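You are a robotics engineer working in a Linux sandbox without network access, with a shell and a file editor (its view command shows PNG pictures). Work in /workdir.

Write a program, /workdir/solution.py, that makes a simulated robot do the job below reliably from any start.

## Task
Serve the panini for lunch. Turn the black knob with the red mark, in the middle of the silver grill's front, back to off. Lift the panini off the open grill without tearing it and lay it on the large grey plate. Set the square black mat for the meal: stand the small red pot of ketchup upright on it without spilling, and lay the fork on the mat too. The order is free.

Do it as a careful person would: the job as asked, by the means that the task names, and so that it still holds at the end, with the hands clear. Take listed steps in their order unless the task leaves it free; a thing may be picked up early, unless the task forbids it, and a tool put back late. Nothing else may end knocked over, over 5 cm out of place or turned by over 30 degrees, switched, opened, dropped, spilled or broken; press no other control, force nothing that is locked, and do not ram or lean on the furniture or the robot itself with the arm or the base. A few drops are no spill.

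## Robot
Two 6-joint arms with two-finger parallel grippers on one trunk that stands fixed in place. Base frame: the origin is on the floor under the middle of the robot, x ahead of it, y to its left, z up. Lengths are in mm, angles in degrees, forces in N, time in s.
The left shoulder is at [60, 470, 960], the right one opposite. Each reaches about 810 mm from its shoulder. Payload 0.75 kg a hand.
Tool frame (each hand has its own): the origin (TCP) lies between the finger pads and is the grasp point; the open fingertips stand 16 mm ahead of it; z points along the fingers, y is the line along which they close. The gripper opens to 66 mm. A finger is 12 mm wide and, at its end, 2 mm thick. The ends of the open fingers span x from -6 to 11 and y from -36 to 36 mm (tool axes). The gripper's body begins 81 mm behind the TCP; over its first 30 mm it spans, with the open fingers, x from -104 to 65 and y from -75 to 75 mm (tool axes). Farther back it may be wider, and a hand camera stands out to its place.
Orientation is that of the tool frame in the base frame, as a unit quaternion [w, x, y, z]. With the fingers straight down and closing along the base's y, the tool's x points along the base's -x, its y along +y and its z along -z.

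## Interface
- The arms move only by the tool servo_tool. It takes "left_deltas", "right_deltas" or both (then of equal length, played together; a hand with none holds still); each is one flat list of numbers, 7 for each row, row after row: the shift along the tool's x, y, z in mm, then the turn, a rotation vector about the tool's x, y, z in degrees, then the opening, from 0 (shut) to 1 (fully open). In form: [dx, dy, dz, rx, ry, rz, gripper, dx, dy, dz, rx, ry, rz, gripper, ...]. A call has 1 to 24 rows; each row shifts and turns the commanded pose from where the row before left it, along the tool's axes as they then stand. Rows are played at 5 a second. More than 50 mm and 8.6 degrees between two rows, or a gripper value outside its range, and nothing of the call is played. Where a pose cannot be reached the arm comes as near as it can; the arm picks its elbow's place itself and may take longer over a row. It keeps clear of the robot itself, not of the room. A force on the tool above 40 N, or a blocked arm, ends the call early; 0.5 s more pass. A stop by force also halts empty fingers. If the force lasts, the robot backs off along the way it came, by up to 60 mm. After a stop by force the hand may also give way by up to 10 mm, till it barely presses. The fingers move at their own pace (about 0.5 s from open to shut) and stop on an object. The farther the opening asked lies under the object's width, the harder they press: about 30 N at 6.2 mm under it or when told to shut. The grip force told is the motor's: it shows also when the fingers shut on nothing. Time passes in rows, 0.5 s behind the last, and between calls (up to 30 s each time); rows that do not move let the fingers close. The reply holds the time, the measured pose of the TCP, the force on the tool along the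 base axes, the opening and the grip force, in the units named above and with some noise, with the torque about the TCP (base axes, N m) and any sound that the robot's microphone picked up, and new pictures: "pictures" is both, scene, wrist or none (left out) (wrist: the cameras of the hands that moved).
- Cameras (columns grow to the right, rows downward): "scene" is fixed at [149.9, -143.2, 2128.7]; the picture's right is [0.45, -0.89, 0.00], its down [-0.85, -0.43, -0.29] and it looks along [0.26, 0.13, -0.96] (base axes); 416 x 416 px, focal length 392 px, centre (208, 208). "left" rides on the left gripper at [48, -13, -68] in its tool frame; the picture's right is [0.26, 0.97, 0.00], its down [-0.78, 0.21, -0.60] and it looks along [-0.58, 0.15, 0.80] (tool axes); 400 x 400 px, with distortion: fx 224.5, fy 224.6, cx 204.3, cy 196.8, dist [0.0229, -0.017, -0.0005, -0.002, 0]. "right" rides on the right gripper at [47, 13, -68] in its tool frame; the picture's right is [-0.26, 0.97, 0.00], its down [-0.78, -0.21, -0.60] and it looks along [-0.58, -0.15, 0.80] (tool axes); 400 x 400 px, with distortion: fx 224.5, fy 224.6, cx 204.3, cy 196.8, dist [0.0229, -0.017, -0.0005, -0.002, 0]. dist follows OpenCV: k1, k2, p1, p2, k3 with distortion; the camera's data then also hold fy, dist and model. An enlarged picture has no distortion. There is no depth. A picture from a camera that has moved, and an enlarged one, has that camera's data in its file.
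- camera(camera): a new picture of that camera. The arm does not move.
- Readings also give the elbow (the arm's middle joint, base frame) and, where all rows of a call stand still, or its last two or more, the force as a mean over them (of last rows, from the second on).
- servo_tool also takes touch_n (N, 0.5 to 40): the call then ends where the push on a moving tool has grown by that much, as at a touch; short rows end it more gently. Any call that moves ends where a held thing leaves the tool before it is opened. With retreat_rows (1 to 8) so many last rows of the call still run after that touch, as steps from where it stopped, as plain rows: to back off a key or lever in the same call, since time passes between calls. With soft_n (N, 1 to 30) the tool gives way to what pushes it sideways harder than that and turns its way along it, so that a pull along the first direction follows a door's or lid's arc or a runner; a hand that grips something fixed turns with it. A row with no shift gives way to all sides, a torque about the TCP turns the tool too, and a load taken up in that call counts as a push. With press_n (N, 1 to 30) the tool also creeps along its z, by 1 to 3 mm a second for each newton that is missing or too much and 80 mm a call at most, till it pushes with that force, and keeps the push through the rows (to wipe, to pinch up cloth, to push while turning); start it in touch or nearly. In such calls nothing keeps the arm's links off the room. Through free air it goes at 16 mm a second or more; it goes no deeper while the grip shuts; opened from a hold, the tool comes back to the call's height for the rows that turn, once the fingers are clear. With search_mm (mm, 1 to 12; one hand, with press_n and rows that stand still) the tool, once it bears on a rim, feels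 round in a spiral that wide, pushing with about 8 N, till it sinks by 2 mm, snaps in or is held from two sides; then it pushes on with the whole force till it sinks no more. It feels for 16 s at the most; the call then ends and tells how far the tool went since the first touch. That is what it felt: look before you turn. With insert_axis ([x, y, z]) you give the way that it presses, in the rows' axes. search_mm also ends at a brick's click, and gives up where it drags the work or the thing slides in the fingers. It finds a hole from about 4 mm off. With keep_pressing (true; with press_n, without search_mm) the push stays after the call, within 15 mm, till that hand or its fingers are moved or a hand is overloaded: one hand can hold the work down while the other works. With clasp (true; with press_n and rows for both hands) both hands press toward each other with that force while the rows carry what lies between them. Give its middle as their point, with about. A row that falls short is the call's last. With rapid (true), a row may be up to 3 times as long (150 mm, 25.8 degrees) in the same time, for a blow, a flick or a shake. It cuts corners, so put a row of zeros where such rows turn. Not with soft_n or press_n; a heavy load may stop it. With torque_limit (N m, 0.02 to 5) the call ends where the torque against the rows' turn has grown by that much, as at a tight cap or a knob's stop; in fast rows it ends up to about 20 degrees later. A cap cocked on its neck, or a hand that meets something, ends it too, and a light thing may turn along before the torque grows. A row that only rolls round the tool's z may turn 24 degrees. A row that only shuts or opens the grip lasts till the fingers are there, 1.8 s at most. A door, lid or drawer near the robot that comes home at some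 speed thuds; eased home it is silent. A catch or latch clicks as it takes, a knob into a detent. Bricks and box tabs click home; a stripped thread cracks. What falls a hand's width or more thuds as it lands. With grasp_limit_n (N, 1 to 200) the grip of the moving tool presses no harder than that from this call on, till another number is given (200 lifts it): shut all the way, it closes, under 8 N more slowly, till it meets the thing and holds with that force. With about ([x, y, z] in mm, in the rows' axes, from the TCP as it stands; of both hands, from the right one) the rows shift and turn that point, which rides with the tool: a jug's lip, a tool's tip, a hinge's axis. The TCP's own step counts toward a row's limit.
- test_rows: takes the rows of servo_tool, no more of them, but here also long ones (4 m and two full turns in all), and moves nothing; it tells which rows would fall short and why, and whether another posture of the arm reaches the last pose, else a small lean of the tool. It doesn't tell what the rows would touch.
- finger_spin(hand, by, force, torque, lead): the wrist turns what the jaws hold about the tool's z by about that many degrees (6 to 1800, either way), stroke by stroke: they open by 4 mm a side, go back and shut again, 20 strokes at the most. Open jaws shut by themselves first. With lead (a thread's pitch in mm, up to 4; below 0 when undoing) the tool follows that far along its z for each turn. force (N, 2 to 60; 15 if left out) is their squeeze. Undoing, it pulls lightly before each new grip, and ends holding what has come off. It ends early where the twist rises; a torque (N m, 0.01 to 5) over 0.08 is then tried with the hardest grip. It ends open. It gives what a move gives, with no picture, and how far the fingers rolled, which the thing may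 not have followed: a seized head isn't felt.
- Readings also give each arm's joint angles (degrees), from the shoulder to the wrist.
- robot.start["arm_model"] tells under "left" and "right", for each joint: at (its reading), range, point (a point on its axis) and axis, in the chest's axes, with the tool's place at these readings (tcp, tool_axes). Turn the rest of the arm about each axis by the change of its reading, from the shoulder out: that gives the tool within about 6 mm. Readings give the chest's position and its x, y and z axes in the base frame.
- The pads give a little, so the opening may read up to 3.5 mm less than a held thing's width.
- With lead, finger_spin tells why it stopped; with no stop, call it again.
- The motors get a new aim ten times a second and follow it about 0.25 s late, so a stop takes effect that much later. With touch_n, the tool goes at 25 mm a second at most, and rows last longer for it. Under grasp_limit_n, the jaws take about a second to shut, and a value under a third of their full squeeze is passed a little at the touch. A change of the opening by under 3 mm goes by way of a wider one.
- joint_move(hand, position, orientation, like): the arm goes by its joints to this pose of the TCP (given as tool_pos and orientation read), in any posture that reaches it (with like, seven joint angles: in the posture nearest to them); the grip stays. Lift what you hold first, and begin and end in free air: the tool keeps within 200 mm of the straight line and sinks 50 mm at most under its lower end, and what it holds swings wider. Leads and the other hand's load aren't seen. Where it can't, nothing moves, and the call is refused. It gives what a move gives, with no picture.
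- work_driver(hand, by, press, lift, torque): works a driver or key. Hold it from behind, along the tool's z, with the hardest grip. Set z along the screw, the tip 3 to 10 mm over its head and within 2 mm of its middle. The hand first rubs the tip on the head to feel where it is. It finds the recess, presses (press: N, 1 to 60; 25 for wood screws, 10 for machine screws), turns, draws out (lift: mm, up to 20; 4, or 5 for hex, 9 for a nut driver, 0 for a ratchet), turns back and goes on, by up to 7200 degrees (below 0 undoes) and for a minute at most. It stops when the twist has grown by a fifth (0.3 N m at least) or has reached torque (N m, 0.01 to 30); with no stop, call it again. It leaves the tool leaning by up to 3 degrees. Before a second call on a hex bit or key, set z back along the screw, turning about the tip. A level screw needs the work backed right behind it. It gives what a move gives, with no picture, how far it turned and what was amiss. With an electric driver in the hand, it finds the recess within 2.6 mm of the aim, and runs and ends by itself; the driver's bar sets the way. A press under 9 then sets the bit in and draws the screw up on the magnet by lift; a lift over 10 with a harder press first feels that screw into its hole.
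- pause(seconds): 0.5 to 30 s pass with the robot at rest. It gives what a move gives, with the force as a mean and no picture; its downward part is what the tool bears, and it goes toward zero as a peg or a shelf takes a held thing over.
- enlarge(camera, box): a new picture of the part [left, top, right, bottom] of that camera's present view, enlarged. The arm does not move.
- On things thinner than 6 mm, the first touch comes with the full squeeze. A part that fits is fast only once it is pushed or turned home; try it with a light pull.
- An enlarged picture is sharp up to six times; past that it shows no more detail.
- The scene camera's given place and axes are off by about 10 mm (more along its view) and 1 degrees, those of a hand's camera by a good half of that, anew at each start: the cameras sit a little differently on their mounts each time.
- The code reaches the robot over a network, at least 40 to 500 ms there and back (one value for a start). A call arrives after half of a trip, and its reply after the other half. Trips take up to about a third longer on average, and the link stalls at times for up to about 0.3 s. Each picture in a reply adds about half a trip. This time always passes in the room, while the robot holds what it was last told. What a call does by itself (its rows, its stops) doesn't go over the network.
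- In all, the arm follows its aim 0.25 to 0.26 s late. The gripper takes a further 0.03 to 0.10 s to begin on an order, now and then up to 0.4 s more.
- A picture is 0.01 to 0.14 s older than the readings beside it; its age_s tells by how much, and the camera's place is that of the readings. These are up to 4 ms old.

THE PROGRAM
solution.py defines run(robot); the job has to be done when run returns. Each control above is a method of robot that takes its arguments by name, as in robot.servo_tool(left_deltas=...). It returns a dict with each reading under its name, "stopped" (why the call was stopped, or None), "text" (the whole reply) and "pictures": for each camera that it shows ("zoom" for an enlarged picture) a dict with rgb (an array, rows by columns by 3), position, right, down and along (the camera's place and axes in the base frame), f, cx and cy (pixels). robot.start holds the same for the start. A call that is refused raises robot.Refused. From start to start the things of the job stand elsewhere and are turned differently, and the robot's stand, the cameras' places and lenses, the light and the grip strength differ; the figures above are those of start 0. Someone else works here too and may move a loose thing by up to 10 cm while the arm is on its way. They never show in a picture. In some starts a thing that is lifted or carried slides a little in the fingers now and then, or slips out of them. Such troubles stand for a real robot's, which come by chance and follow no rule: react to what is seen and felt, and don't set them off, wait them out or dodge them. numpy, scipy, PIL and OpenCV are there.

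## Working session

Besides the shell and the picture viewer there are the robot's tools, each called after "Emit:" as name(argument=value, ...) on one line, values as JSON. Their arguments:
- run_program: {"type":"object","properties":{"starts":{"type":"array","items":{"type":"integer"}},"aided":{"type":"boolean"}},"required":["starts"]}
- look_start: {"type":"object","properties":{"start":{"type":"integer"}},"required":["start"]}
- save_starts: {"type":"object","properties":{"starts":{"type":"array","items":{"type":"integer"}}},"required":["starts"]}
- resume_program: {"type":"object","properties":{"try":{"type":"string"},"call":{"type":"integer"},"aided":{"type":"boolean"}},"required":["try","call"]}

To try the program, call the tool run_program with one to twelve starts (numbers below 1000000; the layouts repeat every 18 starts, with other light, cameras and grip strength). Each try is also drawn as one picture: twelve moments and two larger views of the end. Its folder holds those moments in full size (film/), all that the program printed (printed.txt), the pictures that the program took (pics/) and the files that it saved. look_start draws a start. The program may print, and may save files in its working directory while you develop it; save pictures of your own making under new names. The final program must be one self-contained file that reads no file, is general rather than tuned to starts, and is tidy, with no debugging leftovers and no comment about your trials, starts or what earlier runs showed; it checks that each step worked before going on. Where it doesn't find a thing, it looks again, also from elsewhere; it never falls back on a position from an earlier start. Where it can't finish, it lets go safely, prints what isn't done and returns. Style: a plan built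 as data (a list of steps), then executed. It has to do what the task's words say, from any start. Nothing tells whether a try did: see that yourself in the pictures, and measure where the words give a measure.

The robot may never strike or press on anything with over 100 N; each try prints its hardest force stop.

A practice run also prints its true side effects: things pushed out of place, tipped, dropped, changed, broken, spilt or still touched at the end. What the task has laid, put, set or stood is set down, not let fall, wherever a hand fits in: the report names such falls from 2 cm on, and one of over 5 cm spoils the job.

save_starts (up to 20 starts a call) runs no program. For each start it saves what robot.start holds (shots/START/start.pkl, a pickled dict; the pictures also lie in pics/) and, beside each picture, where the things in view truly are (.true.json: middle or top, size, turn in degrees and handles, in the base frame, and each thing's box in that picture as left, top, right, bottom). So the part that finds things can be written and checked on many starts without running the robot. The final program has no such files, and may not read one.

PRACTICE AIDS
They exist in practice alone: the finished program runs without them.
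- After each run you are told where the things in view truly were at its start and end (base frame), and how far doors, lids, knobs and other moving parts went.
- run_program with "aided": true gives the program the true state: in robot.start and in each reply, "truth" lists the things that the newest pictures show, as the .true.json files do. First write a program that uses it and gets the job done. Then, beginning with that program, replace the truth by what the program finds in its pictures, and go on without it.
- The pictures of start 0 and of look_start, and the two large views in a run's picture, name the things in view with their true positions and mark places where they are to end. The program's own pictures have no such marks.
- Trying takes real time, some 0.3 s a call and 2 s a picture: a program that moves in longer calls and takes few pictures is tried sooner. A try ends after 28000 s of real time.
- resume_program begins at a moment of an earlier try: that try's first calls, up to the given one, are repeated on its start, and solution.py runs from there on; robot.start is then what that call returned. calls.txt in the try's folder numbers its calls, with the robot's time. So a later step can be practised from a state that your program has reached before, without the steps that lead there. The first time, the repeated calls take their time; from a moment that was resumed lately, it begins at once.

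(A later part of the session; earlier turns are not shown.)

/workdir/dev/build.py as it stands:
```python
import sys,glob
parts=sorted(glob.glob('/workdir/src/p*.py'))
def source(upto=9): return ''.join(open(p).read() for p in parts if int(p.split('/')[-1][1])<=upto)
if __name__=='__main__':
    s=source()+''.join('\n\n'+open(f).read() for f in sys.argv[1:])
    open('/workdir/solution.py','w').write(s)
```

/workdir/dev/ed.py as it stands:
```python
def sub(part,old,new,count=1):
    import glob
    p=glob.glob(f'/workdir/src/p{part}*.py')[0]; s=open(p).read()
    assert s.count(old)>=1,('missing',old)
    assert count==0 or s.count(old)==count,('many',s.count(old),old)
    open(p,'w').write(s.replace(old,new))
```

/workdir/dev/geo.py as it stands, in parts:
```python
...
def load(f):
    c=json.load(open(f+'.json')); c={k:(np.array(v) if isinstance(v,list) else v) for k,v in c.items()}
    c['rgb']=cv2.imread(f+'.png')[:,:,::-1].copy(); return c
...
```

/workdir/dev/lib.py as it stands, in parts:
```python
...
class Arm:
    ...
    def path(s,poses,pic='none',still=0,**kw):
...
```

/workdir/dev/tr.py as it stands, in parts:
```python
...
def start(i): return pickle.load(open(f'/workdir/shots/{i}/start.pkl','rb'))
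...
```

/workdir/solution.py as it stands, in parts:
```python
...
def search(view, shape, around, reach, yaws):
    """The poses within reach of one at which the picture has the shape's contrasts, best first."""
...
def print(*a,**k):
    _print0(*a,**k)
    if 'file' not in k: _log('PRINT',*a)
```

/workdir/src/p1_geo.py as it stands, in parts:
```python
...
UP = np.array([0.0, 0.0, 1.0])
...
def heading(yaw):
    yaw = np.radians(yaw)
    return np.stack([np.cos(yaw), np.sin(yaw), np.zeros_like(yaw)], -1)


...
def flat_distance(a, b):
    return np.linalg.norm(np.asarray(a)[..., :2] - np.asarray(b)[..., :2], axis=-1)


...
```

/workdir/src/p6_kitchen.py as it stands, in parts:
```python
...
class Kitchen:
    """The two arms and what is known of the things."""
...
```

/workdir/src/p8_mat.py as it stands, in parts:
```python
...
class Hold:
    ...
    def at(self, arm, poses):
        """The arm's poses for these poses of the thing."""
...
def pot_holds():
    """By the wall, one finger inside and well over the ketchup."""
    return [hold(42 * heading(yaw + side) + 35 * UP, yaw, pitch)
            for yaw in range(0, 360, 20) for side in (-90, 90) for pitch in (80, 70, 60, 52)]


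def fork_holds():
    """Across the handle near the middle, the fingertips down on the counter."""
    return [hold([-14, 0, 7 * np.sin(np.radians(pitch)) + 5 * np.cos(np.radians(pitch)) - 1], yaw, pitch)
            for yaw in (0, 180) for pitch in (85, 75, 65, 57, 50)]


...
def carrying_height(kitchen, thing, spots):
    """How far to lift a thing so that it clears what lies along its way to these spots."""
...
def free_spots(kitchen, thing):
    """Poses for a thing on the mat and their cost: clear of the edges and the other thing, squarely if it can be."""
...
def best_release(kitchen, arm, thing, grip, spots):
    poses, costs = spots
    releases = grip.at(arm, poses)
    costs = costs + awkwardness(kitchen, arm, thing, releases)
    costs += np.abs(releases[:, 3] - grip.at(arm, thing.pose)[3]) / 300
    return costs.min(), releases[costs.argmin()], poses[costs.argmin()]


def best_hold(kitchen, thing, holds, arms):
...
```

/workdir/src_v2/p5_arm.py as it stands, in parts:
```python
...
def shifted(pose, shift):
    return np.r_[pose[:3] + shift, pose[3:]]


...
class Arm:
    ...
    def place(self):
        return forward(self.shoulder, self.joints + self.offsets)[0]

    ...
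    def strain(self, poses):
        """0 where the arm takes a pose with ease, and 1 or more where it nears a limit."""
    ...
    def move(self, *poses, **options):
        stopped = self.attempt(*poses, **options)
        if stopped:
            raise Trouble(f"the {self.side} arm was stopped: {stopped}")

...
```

Emit:
run_program(starts=[77,78,79,80,81,82,83,84,85,86,87,88])

```text
start 77: the program ran to its end; ended at 280 s after 226 calls; force stops 0; side effects: none; picture: runs/029_start77/film.png
truly, at the start (base frame, mm): function dial middle [622.0, -248.0, 957.0], turned to 80.5 degrees (shut 0.0, open 80.0); panini middle [718.0, -318.0, 1024.0]; dinner plate middle [422.0, -96.0, 922.0], turned -81.0 degrees; ramekin middle [336.0, 273.0, 933.0], turned 131.0 degrees; table mat top [610.0, 266.0, 916.0], turned 8.0 degrees; fork middle [353.0, 528.0, 921.0], turned -150.0 degrees; heat dial middle [622.0, -320.0, 956.0], turned to 216.0 degrees (shut 0.0, open 216.0); plastic board middle [500.0, 750.0, 915.0], turned 0.0 degrees; top right drawer unit drawer middle [492.0, -490.0, 778.0], slid to 0.0 (shut 0.0, open 475.0); table mat middle [610.0, 266.0, 913.0], turned 8.0 degrees
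truly, at the end (base frame, mm): function dial middle [622.0, -248.0, 957.0], turned to -0.6 degrees (shut 0.0, open 80.0); panini middle [390.0, -107.0, 940.0]; dinner plate middle [422.0, -96.0, 922.0], turned -81.0 degrees; ramekin middle [577.0, 226.0, 939.0], turned 136.0 degrees; table mat top [610.0, 266.0, 916.0], turned 8.0 degrees; fork middle [595.0, 339.0, 927.0], turned -173.0 degrees; plastic board middle [500.0, 750.0, 915.0], turned 0.0 degrees
truly, parts that move: function dial turns from 0 (shut) to 80 (open) degrees: 80.5 at the start, -1.2 to 80.5 on the way, -0.6 at the end; heat dial turns from 0 (shut) to 216 (open) degrees: 216 at the start, 216 to 216 on the way, 216 at the end; top right drawer unit drawer slides from 0 (shut) to 475 (open) mm: 0 at the start, 0 to 0 on the way, 0 at the end; drip drawer slides from 0 (shut) to 95 (open) mm: 0 at the start, 0 to 0 on the way, 0 at the end; upper grill plate turns from 0 (shut) to 21 (open) degrees: 3.7 at the start, 2.9 to 3.7 on the way, 2.9 at the end; grill lid turns from 0 (shut) to 90 (open) degrees: 90 at the start, 90 to 90 on the way, 90 at the end; microwave power dial turns from 0 (shut) to 180 (open) degrees: 180 at the start, 180 to 180 on the way, 180 at the end; microwave timer dial turns from 0 (shut) to 300 (open) degrees: 0 at the start, 0 to 0 on the way, 0 at the end
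lay the fork on the mat: the left hand does not see the fork where it was
stand the pot of ketchup on the mat: the left arm was stopped: stopped in row 7 (left hand): the held thing left the tool; the commanded pose is now the measured one
The panini is served.

start 78: the program ran to its end; ended at 213 s after 172 calls; force stops 0; side effects: none; picture: runs/029_start78/film.png
truly, at the start (base frame, mm): function dial middle [622.0, -248.0, 957.0], turned to 80.5 degrees (shut 0.0, open 80.0); panini middle [718.0, -318.0, 1024.0]; dinner plate middle [420.0, -164.0, 922.0], turned -93.0 degrees; ramekin middle [301.0, 265.0, 933.0], turned 166.0 degrees; table mat top [571.0, 258.0, 916.0], turned -159.0 degrees; fork middle [494.0, 529.0, 921.0], turned 178.0 degrees; heat dial middle [622.0, -320.0, 956.0], turned to 216.0 degrees (shut 0.0, open 216.0); top right drawer unit drawer middle [492.0, -490.0, 778.0], slid to 0.0 (shut 0.0, open 475.0); table mat middle [571.0, 258.0, 913.0], turned -159.0 degrees
truly, at the end (base frame, mm): function dial middle [622.0, -248.0, 957.0], turned to -0.5 degrees (shut 0.0, open 80.0); panini middle [387.0, -165.0, 940.0]; dinner plate middle [420.0, -164.0, 922.0], turned -93.0 degrees; ramekin middle [518.0, 175.0, 939.0], turned 178.0 degrees; table mat top [571.0, 258.0, 916.0], turned -159.0 degrees; fork middle [540.0, 325.0, 927.0], turned -160.0 degrees; plastic board middle [500.0, 750.0, 915.0], turned 0.0 degrees
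truly, parts that move: function dial turns from 0 (shut) to 80 (open) degrees: 80.5 at the start, -0.6 to 80.5 on the way, -0.5 at the end; heat dial turns from 0 (shut) to 216 (open) degrees: 216 at the start, 216 to 216 on the way, 216 at the end; top right drawer unit drawer slides from 0 (shut) to 475 (open) mm: 0 at the start, 0 to 0 on the way, 0 at the end; drip drawer slides from 0 (shut) to 95 (open) mm: 0 at the start, 0 to 0 on the way, 0 at the end; upper grill plate turns from 0 (shut) to 21 (open) degrees: 3.7 at the start, 2.9 to 3.7 on the way, 2.9 at the end; grill lid turns from 0 (shut) to 90 (open) degrees: 90 at the start, 90 to 90 on the way, 90 at the end; middle cabinet drawer slides from 0 (shut) to 475 (open) mm: 0 at the start, 0 to 0 on the way, 0 at the end; kettle switch turns from 0 (shut) to 14 (open) degrees: 0 at the start, 0 to 0 on the way, 0 at the end
The panini is served.

start 79: the program ran to its end; ended at 275 s after 195 calls; force stops 0; side effects: none; picture: runs/029_start79/film.png
truly, at the start (base frame, mm): function dial middle [622.0, -298.0, 957.0], turned to 80.5 degrees (shut 0.0, open 80.0); panini middle [718.0, -368.0, 1024.0]; dinner plate middle [375.0, -228.0, 922.0], turned -1.0 degrees; ramekin middle [300.0, 90.0, 933.0], turned -2.0 degrees; table mat top [560.0, 180.0, 916.0], turned -90.0 degrees; fork middle [512.0, 461.0, 921.0], turned 126.0 degrees; plastic board middle [500.0, 700.0, 915.0], turned 0.0 degrees
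truly, at the end (base frame, mm): function dial middle [622.0, -298.0, 957.0], turned to -0.7 degrees (shut 0.0, open 80.0); panini middle [344.0, -237.0, 940.0]; dinner plate middle [375.0, -228.0, 922.0], turned -1.0 degrees; ramekin middle [601.0, 227.0, 939.0], turned 1.0 degrees; table mat top [560.0, 180.0, 916.0], turned -90.0 degrees; fork middle [490.0, 176.0, 927.0], turned 91.0 degrees; plastic board middle [500.0, 700.0, 915.0], turned 0.0 degrees
truly, parts that move: function dial turns from 0 (shut) to 80 (open) degrees: 80.5 at the start, -1.4 to 80.5 on the way, -0.7 at the end; heat dial turns from 0 (shut) to 216 (open) degrees: 216 at the start, 216 to 216 on the way, 216 at the end; drip drawer slides from 0 (shut) to 95 (open) mm: 0 at the start, 0 to 0 on the way, 0 at the end; upper grill plate turns from 0 (shut) to 21 (open) degrees: 3.7 at the start, 2.9 to 3.7 on the way, 2.9 at the end; grill lid turns from 0 (shut) to 90 (open) degrees: 90 at the start, 90 to 90 on the way, 90 at the end; top right drawer unit drawer slides from 0 (shut) to 475 (open) mm: 0 at the start, 0 to 0 on the way, 0 at the end; middle cabinet drawer slides from 0 (shut) to 475 (open) mm: 0 at the start, 0 to 0 on the way, 0 at the end; second right drawer unit drawer slides from 0 (shut) to 475 (open) mm: 0 at the start, 0 to 0 on the way, 0 at the end
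lay the fork on the mat: the left hand does not see the fork where it was
The panini is served.

start 80: the program ran to its end; ended at 283 s after 195 calls; force stops 0; side effects: none; picture: runs/029_start80/film.png
truly, at the start (base frame, mm): function dial middle [622.0, -298.0, 957.0], turned to 80.5 degrees (shut 0.0, open 80.0); panini middle [718.0, -368.0, 1024.0]; dinner plate middle [400.0, -247.0, 922.0], turned 21.0 degrees; ramekin middle [301.0, 88.0, 933.0], turned 6.0 degrees; table mat top [584.0, 133.0, 916.0], turned -2.0 degrees; fork middle [420.0, 410.0, 921.0], turned 33.0 degrees; plastic board middle [500.0, 700.0, 915.0], turned 0.0 degrees; heat dial middle [622.0, -370.0, 956.0], turned to 216.0 degrees (shut 0.0, open 216.0)
truly, at the end (base frame, mm): function dial middle [622.0, -298.0, 957.0], turned to -0.6 degrees (shut 0.0, open 80.0); panini middle [457.0, -322.0, 936.0]; dinner plate middle [449.0, -323.0, 922.0], turned 21.0 degrees; ramekin middle [533.0, 101.0, 939.0], turned 15.0 degrees; table mat top [584.0, 133.0, 916.0], turned -2.0 degrees; fork middle [582.0, 210.0, 927.0], turned -2.0 degrees; plastic board middle [500.0, 700.0, 915.0], turned 0.0 degrees
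truly, parts that move: function dial turns from 0 (shut) to 80 (open) degrees: 80.5 at the start, -0.7 to 80.5 on the way, -0.6 at the end; heat dial turns from 0 (shut) to 216 (open) degrees: 216 at the start, 216 to 216 on the way, 216 at the end; upper grill plate turns from 0 (shut) to 21 (open) degrees: 3.7 at the start, 2.9 to 3.7 on the way, 2.9 at the end; grill lid turns from 0 (shut) to 90 (open) degrees: 90 at the start, 90 to 90 on the way, 90 at the end; top right drawer unit drawer slides from 0 (shut) to 475 (open) mm: 0 at the start, 0 to 0 on the way, 0 at the end; middle cabinet drawer slides from 0 (shut) to 475 (open) mm: 0 at the start, 0 to 0 on the way, 0 at the end; kettle switch turns from 0 (shut) to 14 (open) degrees: 0 at the start, 0 to 0 on the way, 0 at the end; second right drawer unit drawer slides from 0 (shut) to 475 (open) mm: 0 at the start, 0 to 0 on the way, 0 at the end
lay the fork on the mat: the fork has been moved
The panini is served.

start 81: the program ran to its end; ended at 231 s after 172 calls; force stops 0; side effects: none; picture: runs/029_start81/film.png
truly, at the start (base frame, mm): function dial middle [622.0, -248.0, 957.0], turned to 80.5 degrees (shut 0.0, open 80.0); panini middle [718.0, -318.0, 1024.0]; dinner plate middle [421.0, -127.0, 922.0], turned -51.0 degrees; ramekin middle [306.0, 208.0, 933.0], turned -134.0 degrees; table mat top [560.0, 230.0, 916.0], turned -90.0 degrees; fork middle [520.0, 511.0, 921.0], turned -134.0 degrees; heat dial middle [622.0, -320.0, 956.0], turned to 216.0 degrees (shut 0.0, open 216.0); plastic board middle [500.0, 750.0, 915.0], turned 0.0 degrees; top right drawer unit drawer middle [492.0, -490.0, 778.0], slid to 0.0 (shut 0.0, open 475.0); table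 mat middle [560.0, 230.0, 913.0], turned -90.0 degrees
truly, at the end (base frame, mm): function dial middle [622.0, -248.0, 957.0], turned to -0.6 degrees (shut 0.0, open 80.0); panini middle [414.0, -121.0, 936.0]; dinner plate middle [421.0, -127.0, 922.0], turned -51.0 degrees; ramekin middle [627.0, 279.0, 939.0], turned -133.0 degrees; table mat top [560.0, 230.0, 916.0], turned -90.0 degrees; fork middle [500.0, 235.0, 927.0], turned -89.0 degrees; plastic board middle [500.0, 750.0, 915.0], turned 0.0 degrees
truly, parts that move: function dial turns from 0 (shut) to 80 (open) degrees: 80.5 at the start, -0.8 to 80.5 on the way, -0.6 at the end; heat dial turns from 0 (shut) to 216 (open) degrees: 216 at the start, 216 to 216 on the way, 216 at the end; top right drawer unit drawer slides from 0 (shut) to 475 (open) mm: 0 at the start, 0 to 0 on the way, 0 at the end; drip drawer slides from 0 (shut) to 95 (open) mm: 0 at the start, 0 to 0 on the way, 0 at the end; upper grill plate turns from 0 (shut) to 21 (open) degrees: 3.7 at the start, 2.8 to 3.7 on the way, 2.8 at the end; grill lid turns from 0 (shut) to 90 (open) degrees: 90 at the start, 90 to 90 on the way, 90 at the end; kettle switch turns from 0 (shut) to 14 (open) degrees: 0 at the start, 0 to 0 on the way, 0 at the end; microwave power dial turns from 0 (shut) to 180 (open) degrees: 180 at the start, 180 to 180 on the way, 180 at the end
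The panini is served.

start 82: the program ran to its end; ended at 218 s after 172 calls; force stops 0; side effects: none; picture: runs/029_start82/film.png
truly, at the start (base frame, mm): function dial middle [622.0, -299.0, 957.0], turned to 80.5 degrees (shut 0.0, open 80.0); panini middle [718.0, -368.0, 1024.0]; dinner plate middle [412.0, -220.0, 922.0], turned 77.0 degrees; ramekin middle [319.0, 94.0, 933.0], turned 25.0 degrees; table mat top [580.0, 132.0, 916.0], turned 3.0 degrees; fork middle [381.0, 466.0, 921.0], turned -147.0 degrees; plastic board middle [500.0, 700.0, 915.0], turned 0.0 degrees
truly, at the end (base frame, mm): function dial middle [622.0, -299.0, 957.0], turned to -0.6 degrees (shut 0.0, open 80.0); panini middle [391.0, -299.0, 941.0]; dinner plate middle [429.0, -308.0, 922.0], turned 77.0 degrees; ramekin middle [542.0, 92.0, 939.0], turned 36.0 degrees; table mat top [580.0, 132.0, 916.0], turned 3.0 degrees; fork middle [575.0, 203.0, 927.0], turned -178.0 degrees; plastic board middle [500.0, 700.0, 915.0], turned 0.0 degrees
truly, parts that move: function dial turns from 0 (shut) to 80 (open) degrees: 80.5 at the start, -0.7 to 80.5 on the way, -0.6 at the end; heat dial turns from 0 (shut) to 216 (open) degrees: 216 at the start, 216 to 216 on the way, 216 at the end; drip drawer slides from 0 (shut) to 95 (open) mm: 0 at the start, 0 to 0 on the way, 0 at the end; upper grill plate turns from 0 (shut) to 21 (open) degrees: 3.7 at the start, 2.8 to 3.7 on the way, 2.8 at the end; grill lid turns from 0 (shut) to 90 (open) degrees: 90 at the start, 90 to 90 on the way, 90 at the end; microwave power dial turns from 0 (shut) to 180 (open) degrees: 180 at the start, 180 to 180 on the way, 180 at the end; microwave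 timer dial turns from 0 (shut) to 300 (open) degrees: 0 at the start, 0 to 0 on the way, 0 at the end; left cabinet drawer slides from 0 (shut) to 475 (open) mm: 0 at the start, 0 to 0 on the way, 0 at the end
The panini is served.

start 83: the program ran to its end; ended at 230 s after 172 calls; force stops 0; side effects: none; picture: runs/029_start83/film.png
truly, at the start (base frame, mm): function dial middle [672.0, -248.0, 957.0], turned to 80.5 degrees (shut 0.0, open 80.0); panini middle [768.0, -318.0, 1024.0]; dinner plate middle [470.0, -93.0, 922.0], turned -80.0 degrees; ramekin middle [364.0, 202.0, 933.0], turned -77.0 degrees; table mat top [610.0, 230.0, 916.0], turned -90.0 degrees; fork middle [574.0, 527.0, 921.0], turned -135.0 degrees; plastic board middle [550.0, 750.0, 915.0], turned 0.0 degrees; heat dial middle [672.0, -320.0, 956.0], turned to 216.0 degrees (shut 0.0, open 216.0); top right drawer unit drawer middle [542.0, -490.0, 778.0], slid to 0.0 (shut 0.0, open 475.0)
truly, at the end (base frame, mm): function dial middle [672.0, -248.0, 957.0], turned to -0.7 degrees (shut 0.0, open 80.0); panini middle [438.0, -102.0, 940.0]; dinner plate middle [470.0, -93.0, 922.0], turned -80.0 degrees; ramekin middle [587.0, 171.0, 939.0], turned -76.0 degrees; table mat top [610.0, 230.0, 916.0], turned -90.0 degrees; fork middle [631.0, 304.0, 927.0], turned 179.0 degrees
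truly, parts that move: function dial turns from 0 (shut) to 80 (open) degrees: 80.5 at the start, -1.3 to 80.5 on the way, -0.7 at the end; heat dial turns from 0 (shut) to 216 (open) degrees: 216 at the start, 216 to 216 on the way, 216 at the end; top right drawer unit drawer slides from 0 (shut) to 475 (open) mm: 0 at the start, 0 to 0 on the way, 0 at the end; drip drawer slides from 0 (shut) to 95 (open) mm: 0 at the start, 0 to 0 on the way, 0 at the end; upper grill plate turns from 0 (shut) to 21 (open) degrees: 3.7 at the start, 2.9 to 3.7 on the way, 2.9 at the end; grill lid turns from 0 (shut) to 90 (open) degrees: 90 at the start, 90 to 90 on the way, 90 at the end; kettle switch turns from 0 (shut) to 14 (open) degrees: 0 at the start, 0 to 0 on the way, 0 at the end; microwave power dial turns from 0 (shut) to 180 (open) degrees: 180 at the start, 180 to 180 on the way, 180 at the end
The panini is served.

start 84: the program ran to its end; ended at 231 s after 172 calls; force stops 0; side effects: none; picture: runs/029_start84/film.png
truly, at the start (base frame, mm): function dial middle [622.0, -299.0, 957.0], turned to 80.5 degrees (shut 0.0, open 80.0); panini middle [718.0, -368.0, 1024.0]; dinner plate middle [423.0, -255.0, 922.0], turned 155.0 degrees; ramekin middle [320.0, 194.0, 933.0], turned 149.0 degrees; table mat top [560.0, 180.0, 916.0], turned -90.0 degrees; fork middle [496.0, 391.0, 921.0], turned -174.0 degrees; plastic board middle [500.0, 700.0, 915.0], turned 0.0 degrees; heat dial middle [622.0, -370.0, 956.0], turned to 216.0 degrees (shut 0.0, open 216.0)
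truly, at the end (base frame, mm): function dial middle [622.0, -299.0, 957.0], turned to -0.7 degrees (shut 0.0, open 80.0); panini middle [422.0, -252.0, 936.0]; dinner plate middle [423.0, -255.0, 922.0], turned 155.0 degrees; ramekin middle [536.0, 143.0, 939.0], turned 153.0 degrees; table mat top [560.0, 180.0, 916.0], turned -90.0 degrees; fork middle [557.0, 267.0, 927.0], turned 180.0 degrees; plastic board middle [500.0, 700.0, 915.0], turned 0.0 degrees
truly, parts that move: function dial turns from 0 (shut) to 80 (open) degrees: 80.5 at the start, -1.1 to 80.5 on the way, -0.7 at the end; heat dial turns from 0 (shut) to 216 (open) degrees: 216 at the start, 216 to 216 on the way, 216 at the end; upper grill plate turns from 0 (shut) to 21 (open) degrees: 3.7 at the start, 2.9 to 3.7 on the way, 2.9 at the end; grill lid turns from 0 (shut) to 90 (open) degrees: 90 at the start, 90 to 90 on the way, 90 at the end; microwave power dial turns from 0 (shut) to 180 (open) degrees: 180 at the start, 180 to 180 on the way, 180 at the end; microwave timer dial turns from 0 (shut) to 300 (open) degrees: 0 at the start, 0 to 0 on the way, 0 at the end; microwave door turns from 0 (shut) to 100 (open) degrees: 0 at the start, 0 to 0 on the way, 0 at the end; middle cabinet drawer slides from 0 (shut) to 475 (open) mm: 0 at the start, 0 to 0 on the way, 0 at the end
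The panini is served.

start 85: the program ran to its end; ended at 268 s after 172 calls; force stops 0; side effects: none; picture: runs/029_start85/film.png
truly, at the start (base frame, mm): function dial middle [622.0, -248.0, 957.0], turned to 80.5 degrees (shut 0.0, open 80.0); panini middle [718.0, -318.0, 1024.0]; dinner plate middle [440.0, -110.0, 922.0], turned 71.0 degrees; ramekin middle [307.0, 135.0, 933.0], turned -150.0 degrees; table mat top [560.0, 230.0, 916.0], turned -90.0 degrees; fork middle [410.0, 520.0, 921.0], turned -126.0 degrees; plastic board middle [500.0, 750.0, 915.0], turned 0.0 degrees
truly, at the end (base frame, mm): function dial middle [622.0, -248.0, 957.0], turned to -0.6 degrees (shut 0.0, open 80.0); panini middle [418.0, -121.0, 937.0]; dinner plate middle [440.0, -110.0, 922.0], turned 71.0 degrees; ramekin middle [522.0, 197.0, 939.0], turned -144.0 degrees; table mat top [560.0, 230.0, 916.0], turned -90.0 degrees; fork middle [557.0, 321.0, 927.0], turned 180.0 degrees; plastic board middle [500.0, 750.0, 915.0], turned 0.0 degrees
truly, parts that move: function dial turns from 0 (shut) to 80 (open) degrees: 80.5 at the start, -1.6 to 80.5 on the way, -0.6 at the end; heat dial turns from 0 (shut) to 216 (open) degrees: 216 at the start, 216 to 216 on the way, 216 at the end; drip drawer slides from 0 (shut) to 95 (open) mm: 0 at the start, 0 to 0 on the way, 0 at the end; upper grill plate turns from 0 (shut) to 21 (open) degrees: 3.7 at the start, 2.9 to 3.7 on the way, 2.9 at the end; grill lid turns from 0 (shut) to 90 (open) degrees: 90 at the start, 90 to 90 on the way, 90 at the end; top right drawer unit drawer slides from 0 (shut) to 475 (open) mm: 0 at the start, 0 to 0 on the way, 0 at the end; middle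 cabinet drawer slides from 0 (shut) to 475 (open) mm: 0 at the start, 0 to 0 on the way, 0 at the end; kettle switch turns from 0 (shut) to 14 (open) degrees: 0 at the start, 0 to 0 on the way, 0 at the end
The panini is served.

start 86: the program ran to its end; ended at 218 s after 172 calls; force stops 0; side effects: none; picture: runs/029_start86/film.png
truly, at the start (base frame, mm): function dial middle [622.0, -299.0, 957.0], turned to 80.5 degrees (shut 0.0, open 80.0); panini middle [718.0, -368.0, 1024.0]; dinner plate middle [414.0, -164.0, 922.0], turned 5.0 degrees; ramekin middle [348.0, 179.0, 933.0], turned 39.0 degrees; table mat top [577.0, 168.0, 916.0], turned -93.0 degrees; fork middle [465.0, 427.0, 921.0], turned -36.0 degrees; plastic board middle [500.0, 700.0, 915.0], turned 0.0 degrees; heat dial middle [622.0, -370.0, 956.0], turned to 216.0 degrees (shut 0.0, open 216.0)
truly, at the end (base frame, mm): function dial middle [622.0, -299.0, 957.0], turned to -0.3 degrees (shut 0.0, open 80.0); panini middle [452.0, -246.0, 936.0]; dinner plate middle [448.0, -253.0, 922.0], turned 8.0 degrees; ramekin middle [531.0, 133.0, 939.0], turned 42.0 degrees; table mat top [577.0, 168.0, 916.0], turned -93.0 degrees; fork middle [584.0, 250.0, 927.0], turned -4.0 degrees; plastic board middle [500.0, 700.0, 915.0], turned 0.0 degrees
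truly, parts that move: function dial turns from 0 (shut) to 80 (open) degrees: 80.5 at the start, -3 to 80.5 on the way, -0.3 at the end; heat dial turns from 0 (shut) to 216 (open) degrees: 216 at the start, 216 to 216 on the way, 216 at the end; upper grill plate turns from 0 (shut) to 21 (open) degrees: 3.7 at the start, 2.9 to 3.7 on the way, 2.9 at the end; grill lid turns from 0 (shut) to 90 (open) degrees: 90 at the start, 90 to 90 on the way, 90 at the end; top right drawer unit drawer slides from 0 (shut) to 475 (open) mm: 0 at the start, 0 to 0 on the way, 0 at the end; drip drawer slides from 0 (shut) to 95 (open) mm: 0 at the start, 0 to 0 on the way, 0 at the end; kettle switch turns from 0 (shut) to 14 (open) degrees: 0 at the start, 0 to 0 on the way, 0 at the end; microwave power dial turns from 0 (shut) to 180 (open) degrees: 180 at the start, 180 to 180 on the way, 180 at the end
The panini is served.

start 87: the program ran to its end; ended at 248 s after 175 calls; force stops 0; side effects: none; picture: runs/029_start87/film.png
truly, at the start (base frame, mm): function dial middle [672.0, -449.0, 957.0], turned to 80.5 degrees (shut 0.0, open 80.0); panini middle [768.0, -518.0, 1024.0]; dinner plate middle [475.0, -406.0, 922.0], turned 32.0 degrees; ramekin middle [369.0, -130.0, 933.0], turned -144.0 degrees; table mat top [626.0, -10.0, 916.0], turned 6.0 degrees; fork middle [423.0, 286.0, 921.0], turned -143.0 degrees; plastic board middle [550.0, 550.0, 915.0], turned 0.0 degrees
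truly, at the end (base frame, mm): function dial middle [672.0, -449.0, 957.0], turned to -0.9 degrees (shut 0.0, open 80.0); panini middle [485.0, -410.0, 936.0]; dinner plate middle [475.0, -406.0, 922.0], turned 33.0 degrees; ramekin middle [581.0, -66.0, 939.0], turned -139.0 degrees; table mat top [626.0, -10.0, 916.0], turned 6.0 degrees; fork middle [609.0, 82.0, 927.0], turned -175.0 degrees
truly, parts that move: function dial turns from 0 (shut) to 80 (open) degrees: 80.5 at the start, -1.1 to 80.5 on the way, -0.9 at the end; heat dial turns from 0 (shut) to 216 (open) degrees: 216 at the start, 216 to 216 on the way, 216 at the end; upper grill plate turns from 0 (shut) to 21 (open) degrees: 3.7 at the start, 2.9 to 3.7 on the way, 2.9 at the end; grill lid turns from 0 (shut) to 90 (open) degrees: 90 at the start, 90 to 90 on the way, 90 at the end; kettle switch turns from 0 (shut) to 14 (open) degrees: 0 at the start, 0 to 0 on the way, 0 at the end; microwave power dial turns from 0 (shut) to 180 (open) degrees: 180 at the start, 180 to 180 on the way, 180 at the end; microwave timer dial turns from 0 (shut) to 300 (open) degrees: 0 at the start, 0 to 0 on the way, 0 at the end; left cabinet drawer slides from 0 (shut) to 475 (open) mm: 0 at the start, 0 to 0 on the way, 0 at the end
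The panini is served.

start 88: the program ran to its end; ended at 350 s after 234 calls; force stops 0; side effects: none; picture: runs/029_start88/film.png
truly, at the start (base frame, mm): function dial middle [622.0, -299.0, 957.0], turned to 80.5 degrees (shut 0.0, open 80.0); panini middle [718.0, -368.0, 1024.0]; dinner plate middle [418.0, -143.0, 922.0], turned -95.0 degrees; ramekin middle [335.0, 216.0, 933.0], turned 56.0 degrees; table mat top [560.0, 180.0, 916.0], turned -90.0 degrees; fork middle [496.0, 460.0, 921.0], turned -93.0 degrees; plastic board middle [500.0, 700.0, 915.0], turned 0.0 degrees
truly, at the end (base frame, mm): function dial middle [622.0, -299.0, 957.0], turned to -0.4 degrees (shut 0.0, open 80.0); panini middle [382.0, -149.0, 941.0]; dinner plate middle [418.0, -143.0, 922.0], turned -95.0 degrees; ramekin middle [581.0, 208.0, 939.0], turned 36.0 degrees; table mat top [560.0, 180.0, 916.0], turned -90.0 degrees; fork middle [480.0, 166.0, 927.0], turned -91.0 degrees; plastic board middle [500.0, 700.0, 915.0], turned 0.0 degrees
truly, parts that move: function dial turns from 0 (shut) to 80 (open) degrees: 80.5 at the start, -0.5 to 80.5 on the way, -0.4 at the end; heat dial turns from 0 (shut) to 216 (open) degrees: 216 at the start, 216 to 216 on the way, 216 at the end; drip drawer slides from 0 (shut) to 95 (open) mm: 0 at the start, 0 to 0 on the way, 0 at the end; upper grill plate turns from 0 (shut) to 21 (open) degrees: 3.7 at the start, 2.9 to 3.7 on the way, 2.9 at the end; grill lid turns from 0 (shut) to 90 (open) degrees: 90 at the start, 90 to 90 on the way, 90 at the end; microwave power dial turns from 0 (shut) to 180 (open) degrees: 180 at the start, 180 to 180 on the way, 180 at the end; microwave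 timer dial turns from 0 (shut) to 300 (open) degrees: 0 at the start, 0 to 0 on the way, 0 at the end; microwave door turns from 0 (shut) to 100 (open) degrees: 0 at the start, 0 to 0 on the way, 0 at the end
stand the pot of ketchup on the mat: the left arm was stopped: stopped in row 1 (left hand): the held thing left the tool; the commanded pose is now the measured one
stand the pot of ketchup on the mat: the left arm was stopped: stopped in row 9 (left hand): the held thing left the tool; the commanded pose is now the measured one
The panini is served.
```

```bash
cd /workdir; cp solution.py good_029_debug.py; python dev/sumlog.py 029 | cut -c1-260 | sed 's/K[0-9]* t:[0-9.]* K[0-9]* t:[0-9.]* //'; python - <<'EOF'
import glob,re
rows=[]
for f in sorted(glob.glob('/workdir/runs/02[2-9]*/log.txt')):
    L=[l for l in open(f) if 'put_on_mat' in l and ' off ' in l]
    g=lambda l:re.search(r'\[(.*?)\] off \[(.*?)\] w ([\d.]+)/(\d+) g ([\d.]+)',l)
    for i in range(1,len(L)-2):
        a,b,c,d=map(g,L[i-1:i+3]); v=lambda m,k:[float(x) for x in m[k].split()]
        if a[4]=='36' and b[4]=='0': rows.append((f[14:25],v(b,1)[4],round(v(b,1)[2]+v(b,2)[2]),b[3],c[3],d[3],b[5],'LOST' if float(d[3])<1 else ''))
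print(len(rows)); [print(*r) for r in rows if r[-1]]
import collections; print(collections.Counter((r[1],r[-1]) for r in rows)); print(sorted(collections.Counter((r[2],r[-1]) for r in rows).items()))
EOF
```

```text
77 K0 d s:34.0>31.2 ! the left hand does not see the fork where it! p:7.2 p:5.2 STOP@177 ! the left arm was stopped: stopped in row 7 (!>0.3 p:4.6
78 K-1 d s:32.9 p:7.3 p:4.7
79 K1 d s:32.9 [#38 FORK h 0.08] ! the left hand does not see the fork where it! p:6.3 p:5.6
80 K0 d s:32.7>30.8 [#38 FORK h 0.54] ! the fork has been moved! p:6.4 p:6.3
81 K0 d s:34.1>31.3 p:6.7 p:6.8
82 [#5 POT s 0.65] K-1 [#16 POT s 0.65] d s:34.1>32.4 [#33 POT s 0.68] p:7.0 [#44 POT s 0.68] p:5.8
83 K-1 d s:33.8>31.2 p:7.0 p:6.0
84 K-1 d s:33.6>32.0 p:7.3 p:5.7
85 K0 d s:34.5 p:7.1 p:5.9
86 K-1 d s:33.0 p:6.8 p:4.7
87 K1 d s:32.6 p:5.8 p:4.9
88 K0 d s:33.8>30.9 p:7.6 p:5.2 STOP@154 ! the left arm was stopped: stopped in row 1 (!>0.0 p:4.9 STOP@185 ! the left arm was stopped: stopped in row 9 (!>0.0 p:4.8
59
023_start45 70.0 953 4.4 0.0 0.0 33.1 LOST
027_start62 52.0 955 6.2 6.2 0.1 33.4 LOST
028_start68 60.0 955 4.6 4.7 0.1 32.6 LOST
028_start68 60.0 961 5.4 0.1 0.1 33.0 LOST
029_start77 60.0 954 5.2 5.1 0.3 32.4 LOST
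029_start88 60.0 958 5.2 0.0 0.0 33.0 LOST
029_start88 60.0 954 4.9 4.6 0.0 33.3 LOST
Counter({(60.0, ''): 24, (52.0, ''): 18, (70.0, ''): 9, (60.0, 'LOST'): 5, (70.0, 'LOST'): 1, (80.0, ''): 1, (52.0, 'LOST'): 1})
[((951, ''), 1), ((952, ''), 6), ((953, ''), 15), ((953, 'LOST'), 1), ((954, ''), 13), ((954, 'LOST'), 2), ((955, ''), 10), ((955, 'LOST'), 2), ((956, ''), 2), ((957, ''), 3), ((958, ''), 2), ((958, 'LOST'), 1), ((961, 'LOST'), 1)]
```

```bash
cd /workdir && grep -E "put_on|POT h" runs/029_start88/log.txt | sed -n '17,41p' | cut -c1-112 | tr -s ' '
```

```text
148 233.0 l put_on_mat:1140 [287. 198. 989. -40. 60. 0.] off [-0. 0.5 -0.2] w 36.1/36 g 0.1 F [-8. 9. -3.]
149 235.1 l put_on_mat:1141 [302. 185. 954. -40. 60. 0.] off [0. 0.8 1. ] w 36.1/36 g 0.1 F [ 0. -2. 8.] 
150 236.2 l put_on_mat:1143 [302. 185. 956. -40. 60. 0.] off [-0.2 1. 0. ] w 36.1/36 g 0.0 F [ 1. -4. -7.]
151 237.6 l put_on_mat:1144 [302. 185. 956. -40. 60. 0.] off [0.6 0.5 1.6] w 5.2/0 g 33.0 F [ 2. -4. -0.] 
153 240.2 l put_on_mat:1152 [ 302. 185. 1002. -40. 60. 0.] off [ 0.3 1. -1.7] w 0.0/0 g 24.5 F [ 1. 
154 241.2 l put_on_mat:1153 [ 550. 180. 1002. -44. 60. 0.] off [-246.6 5.6 -0.7] w 0.0/0 g 25.0 F [ 
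172 267.3 SEE#55 POT hand 0.79 [325.5 210.1 909.9 0. ] from [325. 211. 910. 0.] offs [-0.6 0.5 -0.1 1.8
175 270.8 SEE#56 POT hand 0.83 [327.9 210.7 910. 0. ] from [325. 210. 910. 0.] offs [-0.5 0.5 -0.1 1.4
178 273.9 SEE#57 POT hand 0.76 [328.5 211.9 910.1 0. ] from [328. 211. 910. 0.] offs [-0.5 0.4 0.1 1.4
179 275.7 l put_on_mat:1140 [284. 194. 989. -40. 60. 0.] off [-1.6 0.5 0.4] w 35.9/36 g 0.0 F [-9. 9. -3.]
180 277.7 l put_on_mat:1141 [300. 181. 954. -40. 60. 0.] off [-0.2 0.3 -0.2] w 35.9/36 g 0.1 F [-0. -2. 7.]
181 278.7 l put_on_mat:1143 [300. 181. 955. -40. 60. 0.] off [-0.1 1.4 -1.3] w 35.9/36 g 0.0 F [ 0. -3. 1.]
182 280.3 l put_on_mat:1144 [300. 181. 955. -40. 60. 0.] off [ 0.4 1.4 -0.9] w 4.9/0 g 33.3 F [ 1. 0. -0.] 
184 283.0 l put_on_mat:1152 [ 300. 181. 1002. -40. 60. 0.] off [ 0. 2.4 -5.3] w 4.6/0 g 32.4 F [ 1. -
185 285.5 l put_on_mat:1153 [ 550. 180. 1002. -44. 60. 0.] off [-146.7 -1.1 -7.3] w 0.0/0 g 22.2 F [ 
203 311.5 SEE#64 POT hand 0.78 [363.2 196. 910. 0. ] from [364. 195. 910. 0.] offs [-0.6 0.5 -0.1 1.8
206 314.9 SEE#65 POT hand 0.88 [364.8 197.1 909.9 0. ] from [363. 196. 910. 0.] offs [-0.5 0.5 -0.2 1.3
209 317.9 SEE#66 POT hand 0.75 [365.2 198.3 910.1 0. ] from [365. 197. 910. 0.] offs [-0.5 0.6 -0.2 1.3
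210 319.6 l put_on_mat:1140 [321. 180. 989. -40. 60. 0.] off [-0.8 0.7 -0.4] w 36.3/36 g 0.1 F [-9. 9. -3.]
211 321.6 l put_on_mat:1141 [336. 168. 954. -40. 60. 0.] off [-0.6 1.2 -1.8] w 36.3/36 g 0.0 F [-1. 1. 5.]
212 322.7 l put_on_mat:1143 [336. 168. 953. -40. 60. 0.] off [-0.1 0.8 -1.3] w 36.3/36 g 0.1 F [-0. 0. 7.]
213 324.1 l put_on_mat:1144 [336. 168. 953. -40. 60. 0.] off [ 0.6 1.4 -1.3] w 4.8/0 g 32.7 F [-1. 3. 4.] 
215 326.9 l put_on_mat:1152 [ 336. 168. 1002. -40. 60. 0.] off [ 0. 1.4 -6.2] w 4.5/0 g 32.8 F [ 1. -
216 330.7 l put_on_mat:1153 [ 550. 180. 1002. -44. 60. 0.] off [-1.6 0.5 -3.8] w 4.5/0 g 32.9 F [-20. 1
218 332.3 l put_on_mat:1152 [ 550. 180. 1002. -44. 60. 0.] off [-1. 0.3 -3.5] w 4.5/0 g 32.8 F [-19. 
```

```bash
cd /workdir && cat > dev/lay.py <<'EOF'
import sys,glob,pickle,json; sys.path.insert(0,'/workdir/dev')
from build import source
exec(source())
class Fake:
    def __init__(s,start): s.start=start
out=[]
for n in range(18):
    T={t['name']:t for f in glob.glob(f'/workdir/shots/{n}/pics/*.true.json') for t in json.load(open(f))['things']}
    k=Kitchen(Fake(pickle.load(open(f'/workdir/shots/{n}/start.pkl','rb'))))
    if not all(x in T for x in ('fork','ramekin','table mat','dinner plate')): continue
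    P=lambda m,z:np.r_[(T[m].get('centre') or T[m]['top'])[:2],z,T[m].get('yaw',0),0,0].astype(float)
    k.mat.pose,k.plate.pose,k.pot.pose,k.fork.pose=P('table mat',916),P('dinner plate',917),P('ramekin',910),P('fork',910)
    s=f'{n}:'
    for th,hs in ((k.fork,fork_holds()),(k.pot,pot_holds())):
        a,g=best_hold(k,th,hs,k.arms); c,rel,spot=best_release(k,a,th,g,free_spots(k,th))
        s+=' %s p%d c%.1f st%.1f h%d dy%d'%(a.side[0],g.pitch,c,a.strain(rel),carrying_height(k,th,spot[None])[0],rel[3]-g.at(a,th.pose)[3]); th.pose=np.r_[spot,0,0]
    out.append(s)
print('\n'.join(out))
EOF
python dev/lay.py > /tmp/a.txt; cat > /tmp/e.py <<'EOF'
import sys,glob; sys.path.insert(0,'/workdir/dev')
from ed import sub
sub(8,'''    if thing is kitchen.fork:
        off_middle = flat_distance(middles, mat).min(-1)
        costs += 0.4 * (yaw % 90 != 0) + np.exp(-off_middle / 40)
''','''    if thing is kitchen.fork:       # it leaves the pot a way to the middle
        way = np.linspace(mat, mat if kitchen.pot.pose is None else kitchen.pot.pose, 8)
        costs += 0.4 * (yaw % 90 != 0) + 1.5 * np.exp(-flat_distance(middles[..., None, :], way).min((-1, -2)) / 40)
''')
sub(8,"42 * heading(yaw + side) + 35 * UP","42 * heading(yaw + side) + 34 * UP")
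sub(8,'''    eased = (arm.place[2] + 1 - grasp[2]) * UP      # off the counter, on which the fingertips would catch
    arm.move(shifted(grasp, eased))
''','''    eased = 0 * UP
    if thing is kitchen.fork:       # off the counter, on which the fingertips would catch
        eased = (arm.place[2] + 1 - grasp[2]) * UP
        arm.move(shifted(grasp, eased))
''')
sub(7,"(held - [20, 0, 0])","(held - [30, 0, 0])")
EOF
python /tmp/e.py; python dev/lay.py > /tmp/b.txt; paste -d'|' /tmp/a.txt /tmp/b.txt
```

```text
0: l p65 c1.6 st0.0 h28 dy-38 l p60 c1.4 st0.1 h28 dy-9|0: l p65 c1.7 st0.0 h28 dy-38 l p60 c1.4 st0.1 h28 dy-9
1: l p57 c1.7 st0.1 h28 dy25 l p60 c1.5 st0.0 h28 dy-3|1: l p57 c1.7 st0.1 h28 dy25 l p60 c1.5 st0.0 h28 dy-3
2: l p50 c1.5 st0.0 h28 dy0 l p52 c1.6 st0.2 h28 dy13|2: l p50 c1.7 st0.0 h28 dy0 l p52 c1.6 st0.1 h28 dy13
3: l p65 c1.6 st0.0 h28 dy-33 l p60 c1.5 st0.0 h28 dy4|3: l p65 c1.8 st0.0 h28 dy-33 l p60 c1.5 st0.0 h28 dy4
4: l p85 c1.6 st0.0 h28 dy-13 l p60 c2.2 st0.0 h48 dy0|4: l p75 c1.8 st0.0 h28 dy77 l p70 c1.3 st0.0 h28 dy-1
5: l p65 c1.7 st0.1 h28 dy-22 l p60 c1.4 st0.0 h28 dy-2|5: l p65 c1.8 st0.1 h28 dy-21 l p60 c1.3 st0.0 h28 dy-2
6: l p75 c1.6 st0.0 h28 dy22 l p70 c1.9 st0.2 h28 dy-10|6: l p75 c2.0 st0.0 h28 dy22 l p70 c1.5 st0.1 h28 dy-10
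7: l p65 c1.6 st0.0 h28 dy-36 l p60 c2.4 st0.2 h48 dy1|7: l p65 c1.7 st0.0 h28 dy54 l p60 c1.3 st0.0 h28 dy1
8: l p57 c1.6 st0.0 h28 dy-35 l p52 c1.4 st0.1 h28 dy-7|8: l p57 c1.7 st0.0 h28 dy-35 l p52 c1.4 st0.1 h28 dy-7
9: l p75 c1.8 st0.2 h28 dy-45 l p70 c1.3 st0.0 h28 dy0|9: l p75 c1.9 st0.2 h28 dy-45 l p70 c1.3 st0.0 h28 dy0
10: l p50 c1.6 st0.0 h28 dy-30 l p52 c1.5 st0.0 h28 dy8|10: l p50 c1.6 st0.0 h28 dy-30 l p52 c1.5 st0.0 h28 dy8
11: l p57 c1.7 st0.0 h28 dy-45 l p60 c1.3 st0.0 h28 dy2|11: l p57 c1.7 st0.0 h28 dy-45 l p60 c1.3 st0.0 h28 dy2
12: l p65 c1.5 st0.0 h28 dy-5 l p60 c1.3 st0.0 h28 dy1|12: l p65 c1.6 st0.0 h28 dy-5 l p60 c1.3 st0.0 h28 dy1
13: l p75 c1.9 st0.2 h28 dy-54 l p70 c1.3 st0.0 h28 dy0|13: l p75 c1.9 st0.2 h28 dy-54 l p70 c1.3 st0.0 h28 dy0
14: l p65 c1.6 st0.0 h28 dy33 l p60 c1.3 st0.1 h28 dy3|14: l p65 c1.7 st0.0 h28 dy33 l p60 c1.3 st0.1 h28 dy3
15: l p50 c4.2 st0.8 h28 dy-61 r p52 c2.2 st0.4 h28 dy0|15: l p50 c4.4 st0.9 h28 dy-46 r p52 c2.0 st0.6 h28 dy0
16: l p85 c1.8 st0.2 h28 dy3 l p60 c2.2 st0.0 h48 dy3|16: l p75 c2.0 st0.1 h28 dy93 l p60 c1.3 st0.0 h28 dy-11
17: l p57 c1.6 st0.0 h28 dy15 l p60 c1.5 st0.2 h28 dy0|17: l p57 c1.6 st0.0 h28 dy15 l p60 c1.5 st0.2 h28 dy0
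```

```bash
cd /workdir; ls; ls src dev; wc -l src/*; cat dev/build.py; cat dev/debug.py
```

```text
dev
good_028_debug.py
good_029_debug.py
log.txt
pics
runs
shots
solution.py
src
src_v1
src_v2
start0
v
dev:
__pycache__
build.py
bundle.py
bundle2.py
data.py
debug.py
drags.py
ed.py
err.pkl
err.py
err2.py
fing.pkl
fing.py
fitlag.py
fk.py
fk2.py
fkc.pkl
fm.py
forkdata.py
gather.py
geo.py
infl.py
infl2.py
infl3.py
kin.py
knob.py
lay.py
lib.py
mk.py
mont.py
mounts.py
multi.py
ov.py
pm.pkl
pm.py
pm2.pkl
pm2.py
sc.py
sceneoff.pkl
seen.py
sumlog.py
t1.py
t2.py
t3.py
tr.py
vis.py

src:
p1_geo.py
p2_view.py
p3_find.py
p4_shapes.py
p5_arm.py
p6_kitchen.py
p7_grill.py
p8_mat.py
p9_plan.py
   95 src/p1_geo.py
  107 src/p2_view.py
  176 src/p3_find.py
  102 src/p4_shapes.py
  208 src/p5_arm.py
  146 src/p6_kitchen.py
  169 src/p7_grill.py
  166 src/p8_mat.py
   58 src/p9_plan.py
 1227 total
import sys,glob
parts=sorted(glob.glob('/workdir/src/p*.py'))
def source(upto=9): return ''.join(open(p).read() for p in parts if int(p.split('/')[-1][1])<=upto)
if __name__=='__main__':
    s=source()+''.join('\n\n'+open(f).read() for f in sys.argv[1:])
    open('/workdir/solution.py','w').write(s)
import pickle,traceback,time
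np.set_printoptions(suppress=True,precision=1,linewidth=200)
_LOG=open('log.txt','w'); _N=[0,0.0]; _SEEN=[]
def _log(*a): print('%3d %5.1f'%tuple(_N),*a,file=_LOG,flush=True)
class _Proxy:
    def __init__(s,r): s.r=r; s.start=r.start; s.Refused=r.Refused
    def __getattr__(s,n):
        f=getattr(s.r,n)
        def g(**k):
            out=f(**k); _N[0]+=1; _N[1]=out.get('clock',_N[1])
            if out.get('sound') or 'sound' in out.get('text','').lower(): _log('SOUND',out.get('sound'),[l for l in out['text'].split('\n') if 'sound' in l.lower()])
            if out.get('stopped'): _log('STOP',out['stopped'])
            s.last=out
            return out
        return g
def _caller(skip):
    f=[x for x in traceback.extract_stack() if x.name not in skip and not x.name.startswith('_')][-1]; return f'{f.name}:{f.lineno}'
_follow0=Arm.follow
def _follow(self,poses,grips,**o):
    r=_follow0(self,poses,grips,**o); rp=self.reply
    _log(self.side[0],_caller(('follow','attempt','move','travel','overlook','set_grip')),np.round(poses[-1]),'off',self.place-poses[-1][:3],'w %.1f/%.0f g %.1f'%(self.opening,grips[-1]*66,rp[self.side+'_grasp_force']),'F',np.round(rp[self.side+'_ft_force']),r or '')
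    return r
Arm.follow=_follow
_rec0=recognise
def recognise(view,shape,around,reach,*a,**k):
    t=time.time(); s=_rec0(view,shape,around,reach,*a,**k); name=[n for n,v in globals().items() if v is shape][0]
    _log('   SEE#%d'%len(_SEEN),name,'scene' if 'dist' not in view.picture else 'hand','%.2f'%s.support,s.pose[:4],'from',np.round(around[:4]),'offs',s.offsets,'%.1fs'%(time.time()-t))
    cl=dict(zip(view.stand.__code__.co_freevars,[c.cell_contents for c in view.stand.__closure__]))
    if 'self' in cl: cl['shoulder']=cl.pop('self').shoulder
    _SEEN.append(dict(picture=view.picture,plain=view.plain>0,cl=cl,offsets=view.offsets,doubt=view.doubt,shape=name,around=np.array(around),reach=reach,a=a,k=k,pose=s.pose.copy(),support=s.support,soff=s.offsets,call=_N[0]))
    return s
_rk0=read_knob
def read_knob(*a):
    r=_rk0(*a); _log('   KNOB %.1f'%a[0].knob_angle); return r
_run0=run
def run(robot):
    try: _run0(_Proxy(robot))
    except BaseException: _log(traceback.format_exc()); raise
    finally: pickle.dump(_SEEN,open('seen.pkl','wb'))
_print0=print
def print(*a,**k):
    _print0(*a,**k)
    if 'file' not in k: _log('PRINT',*a)
```

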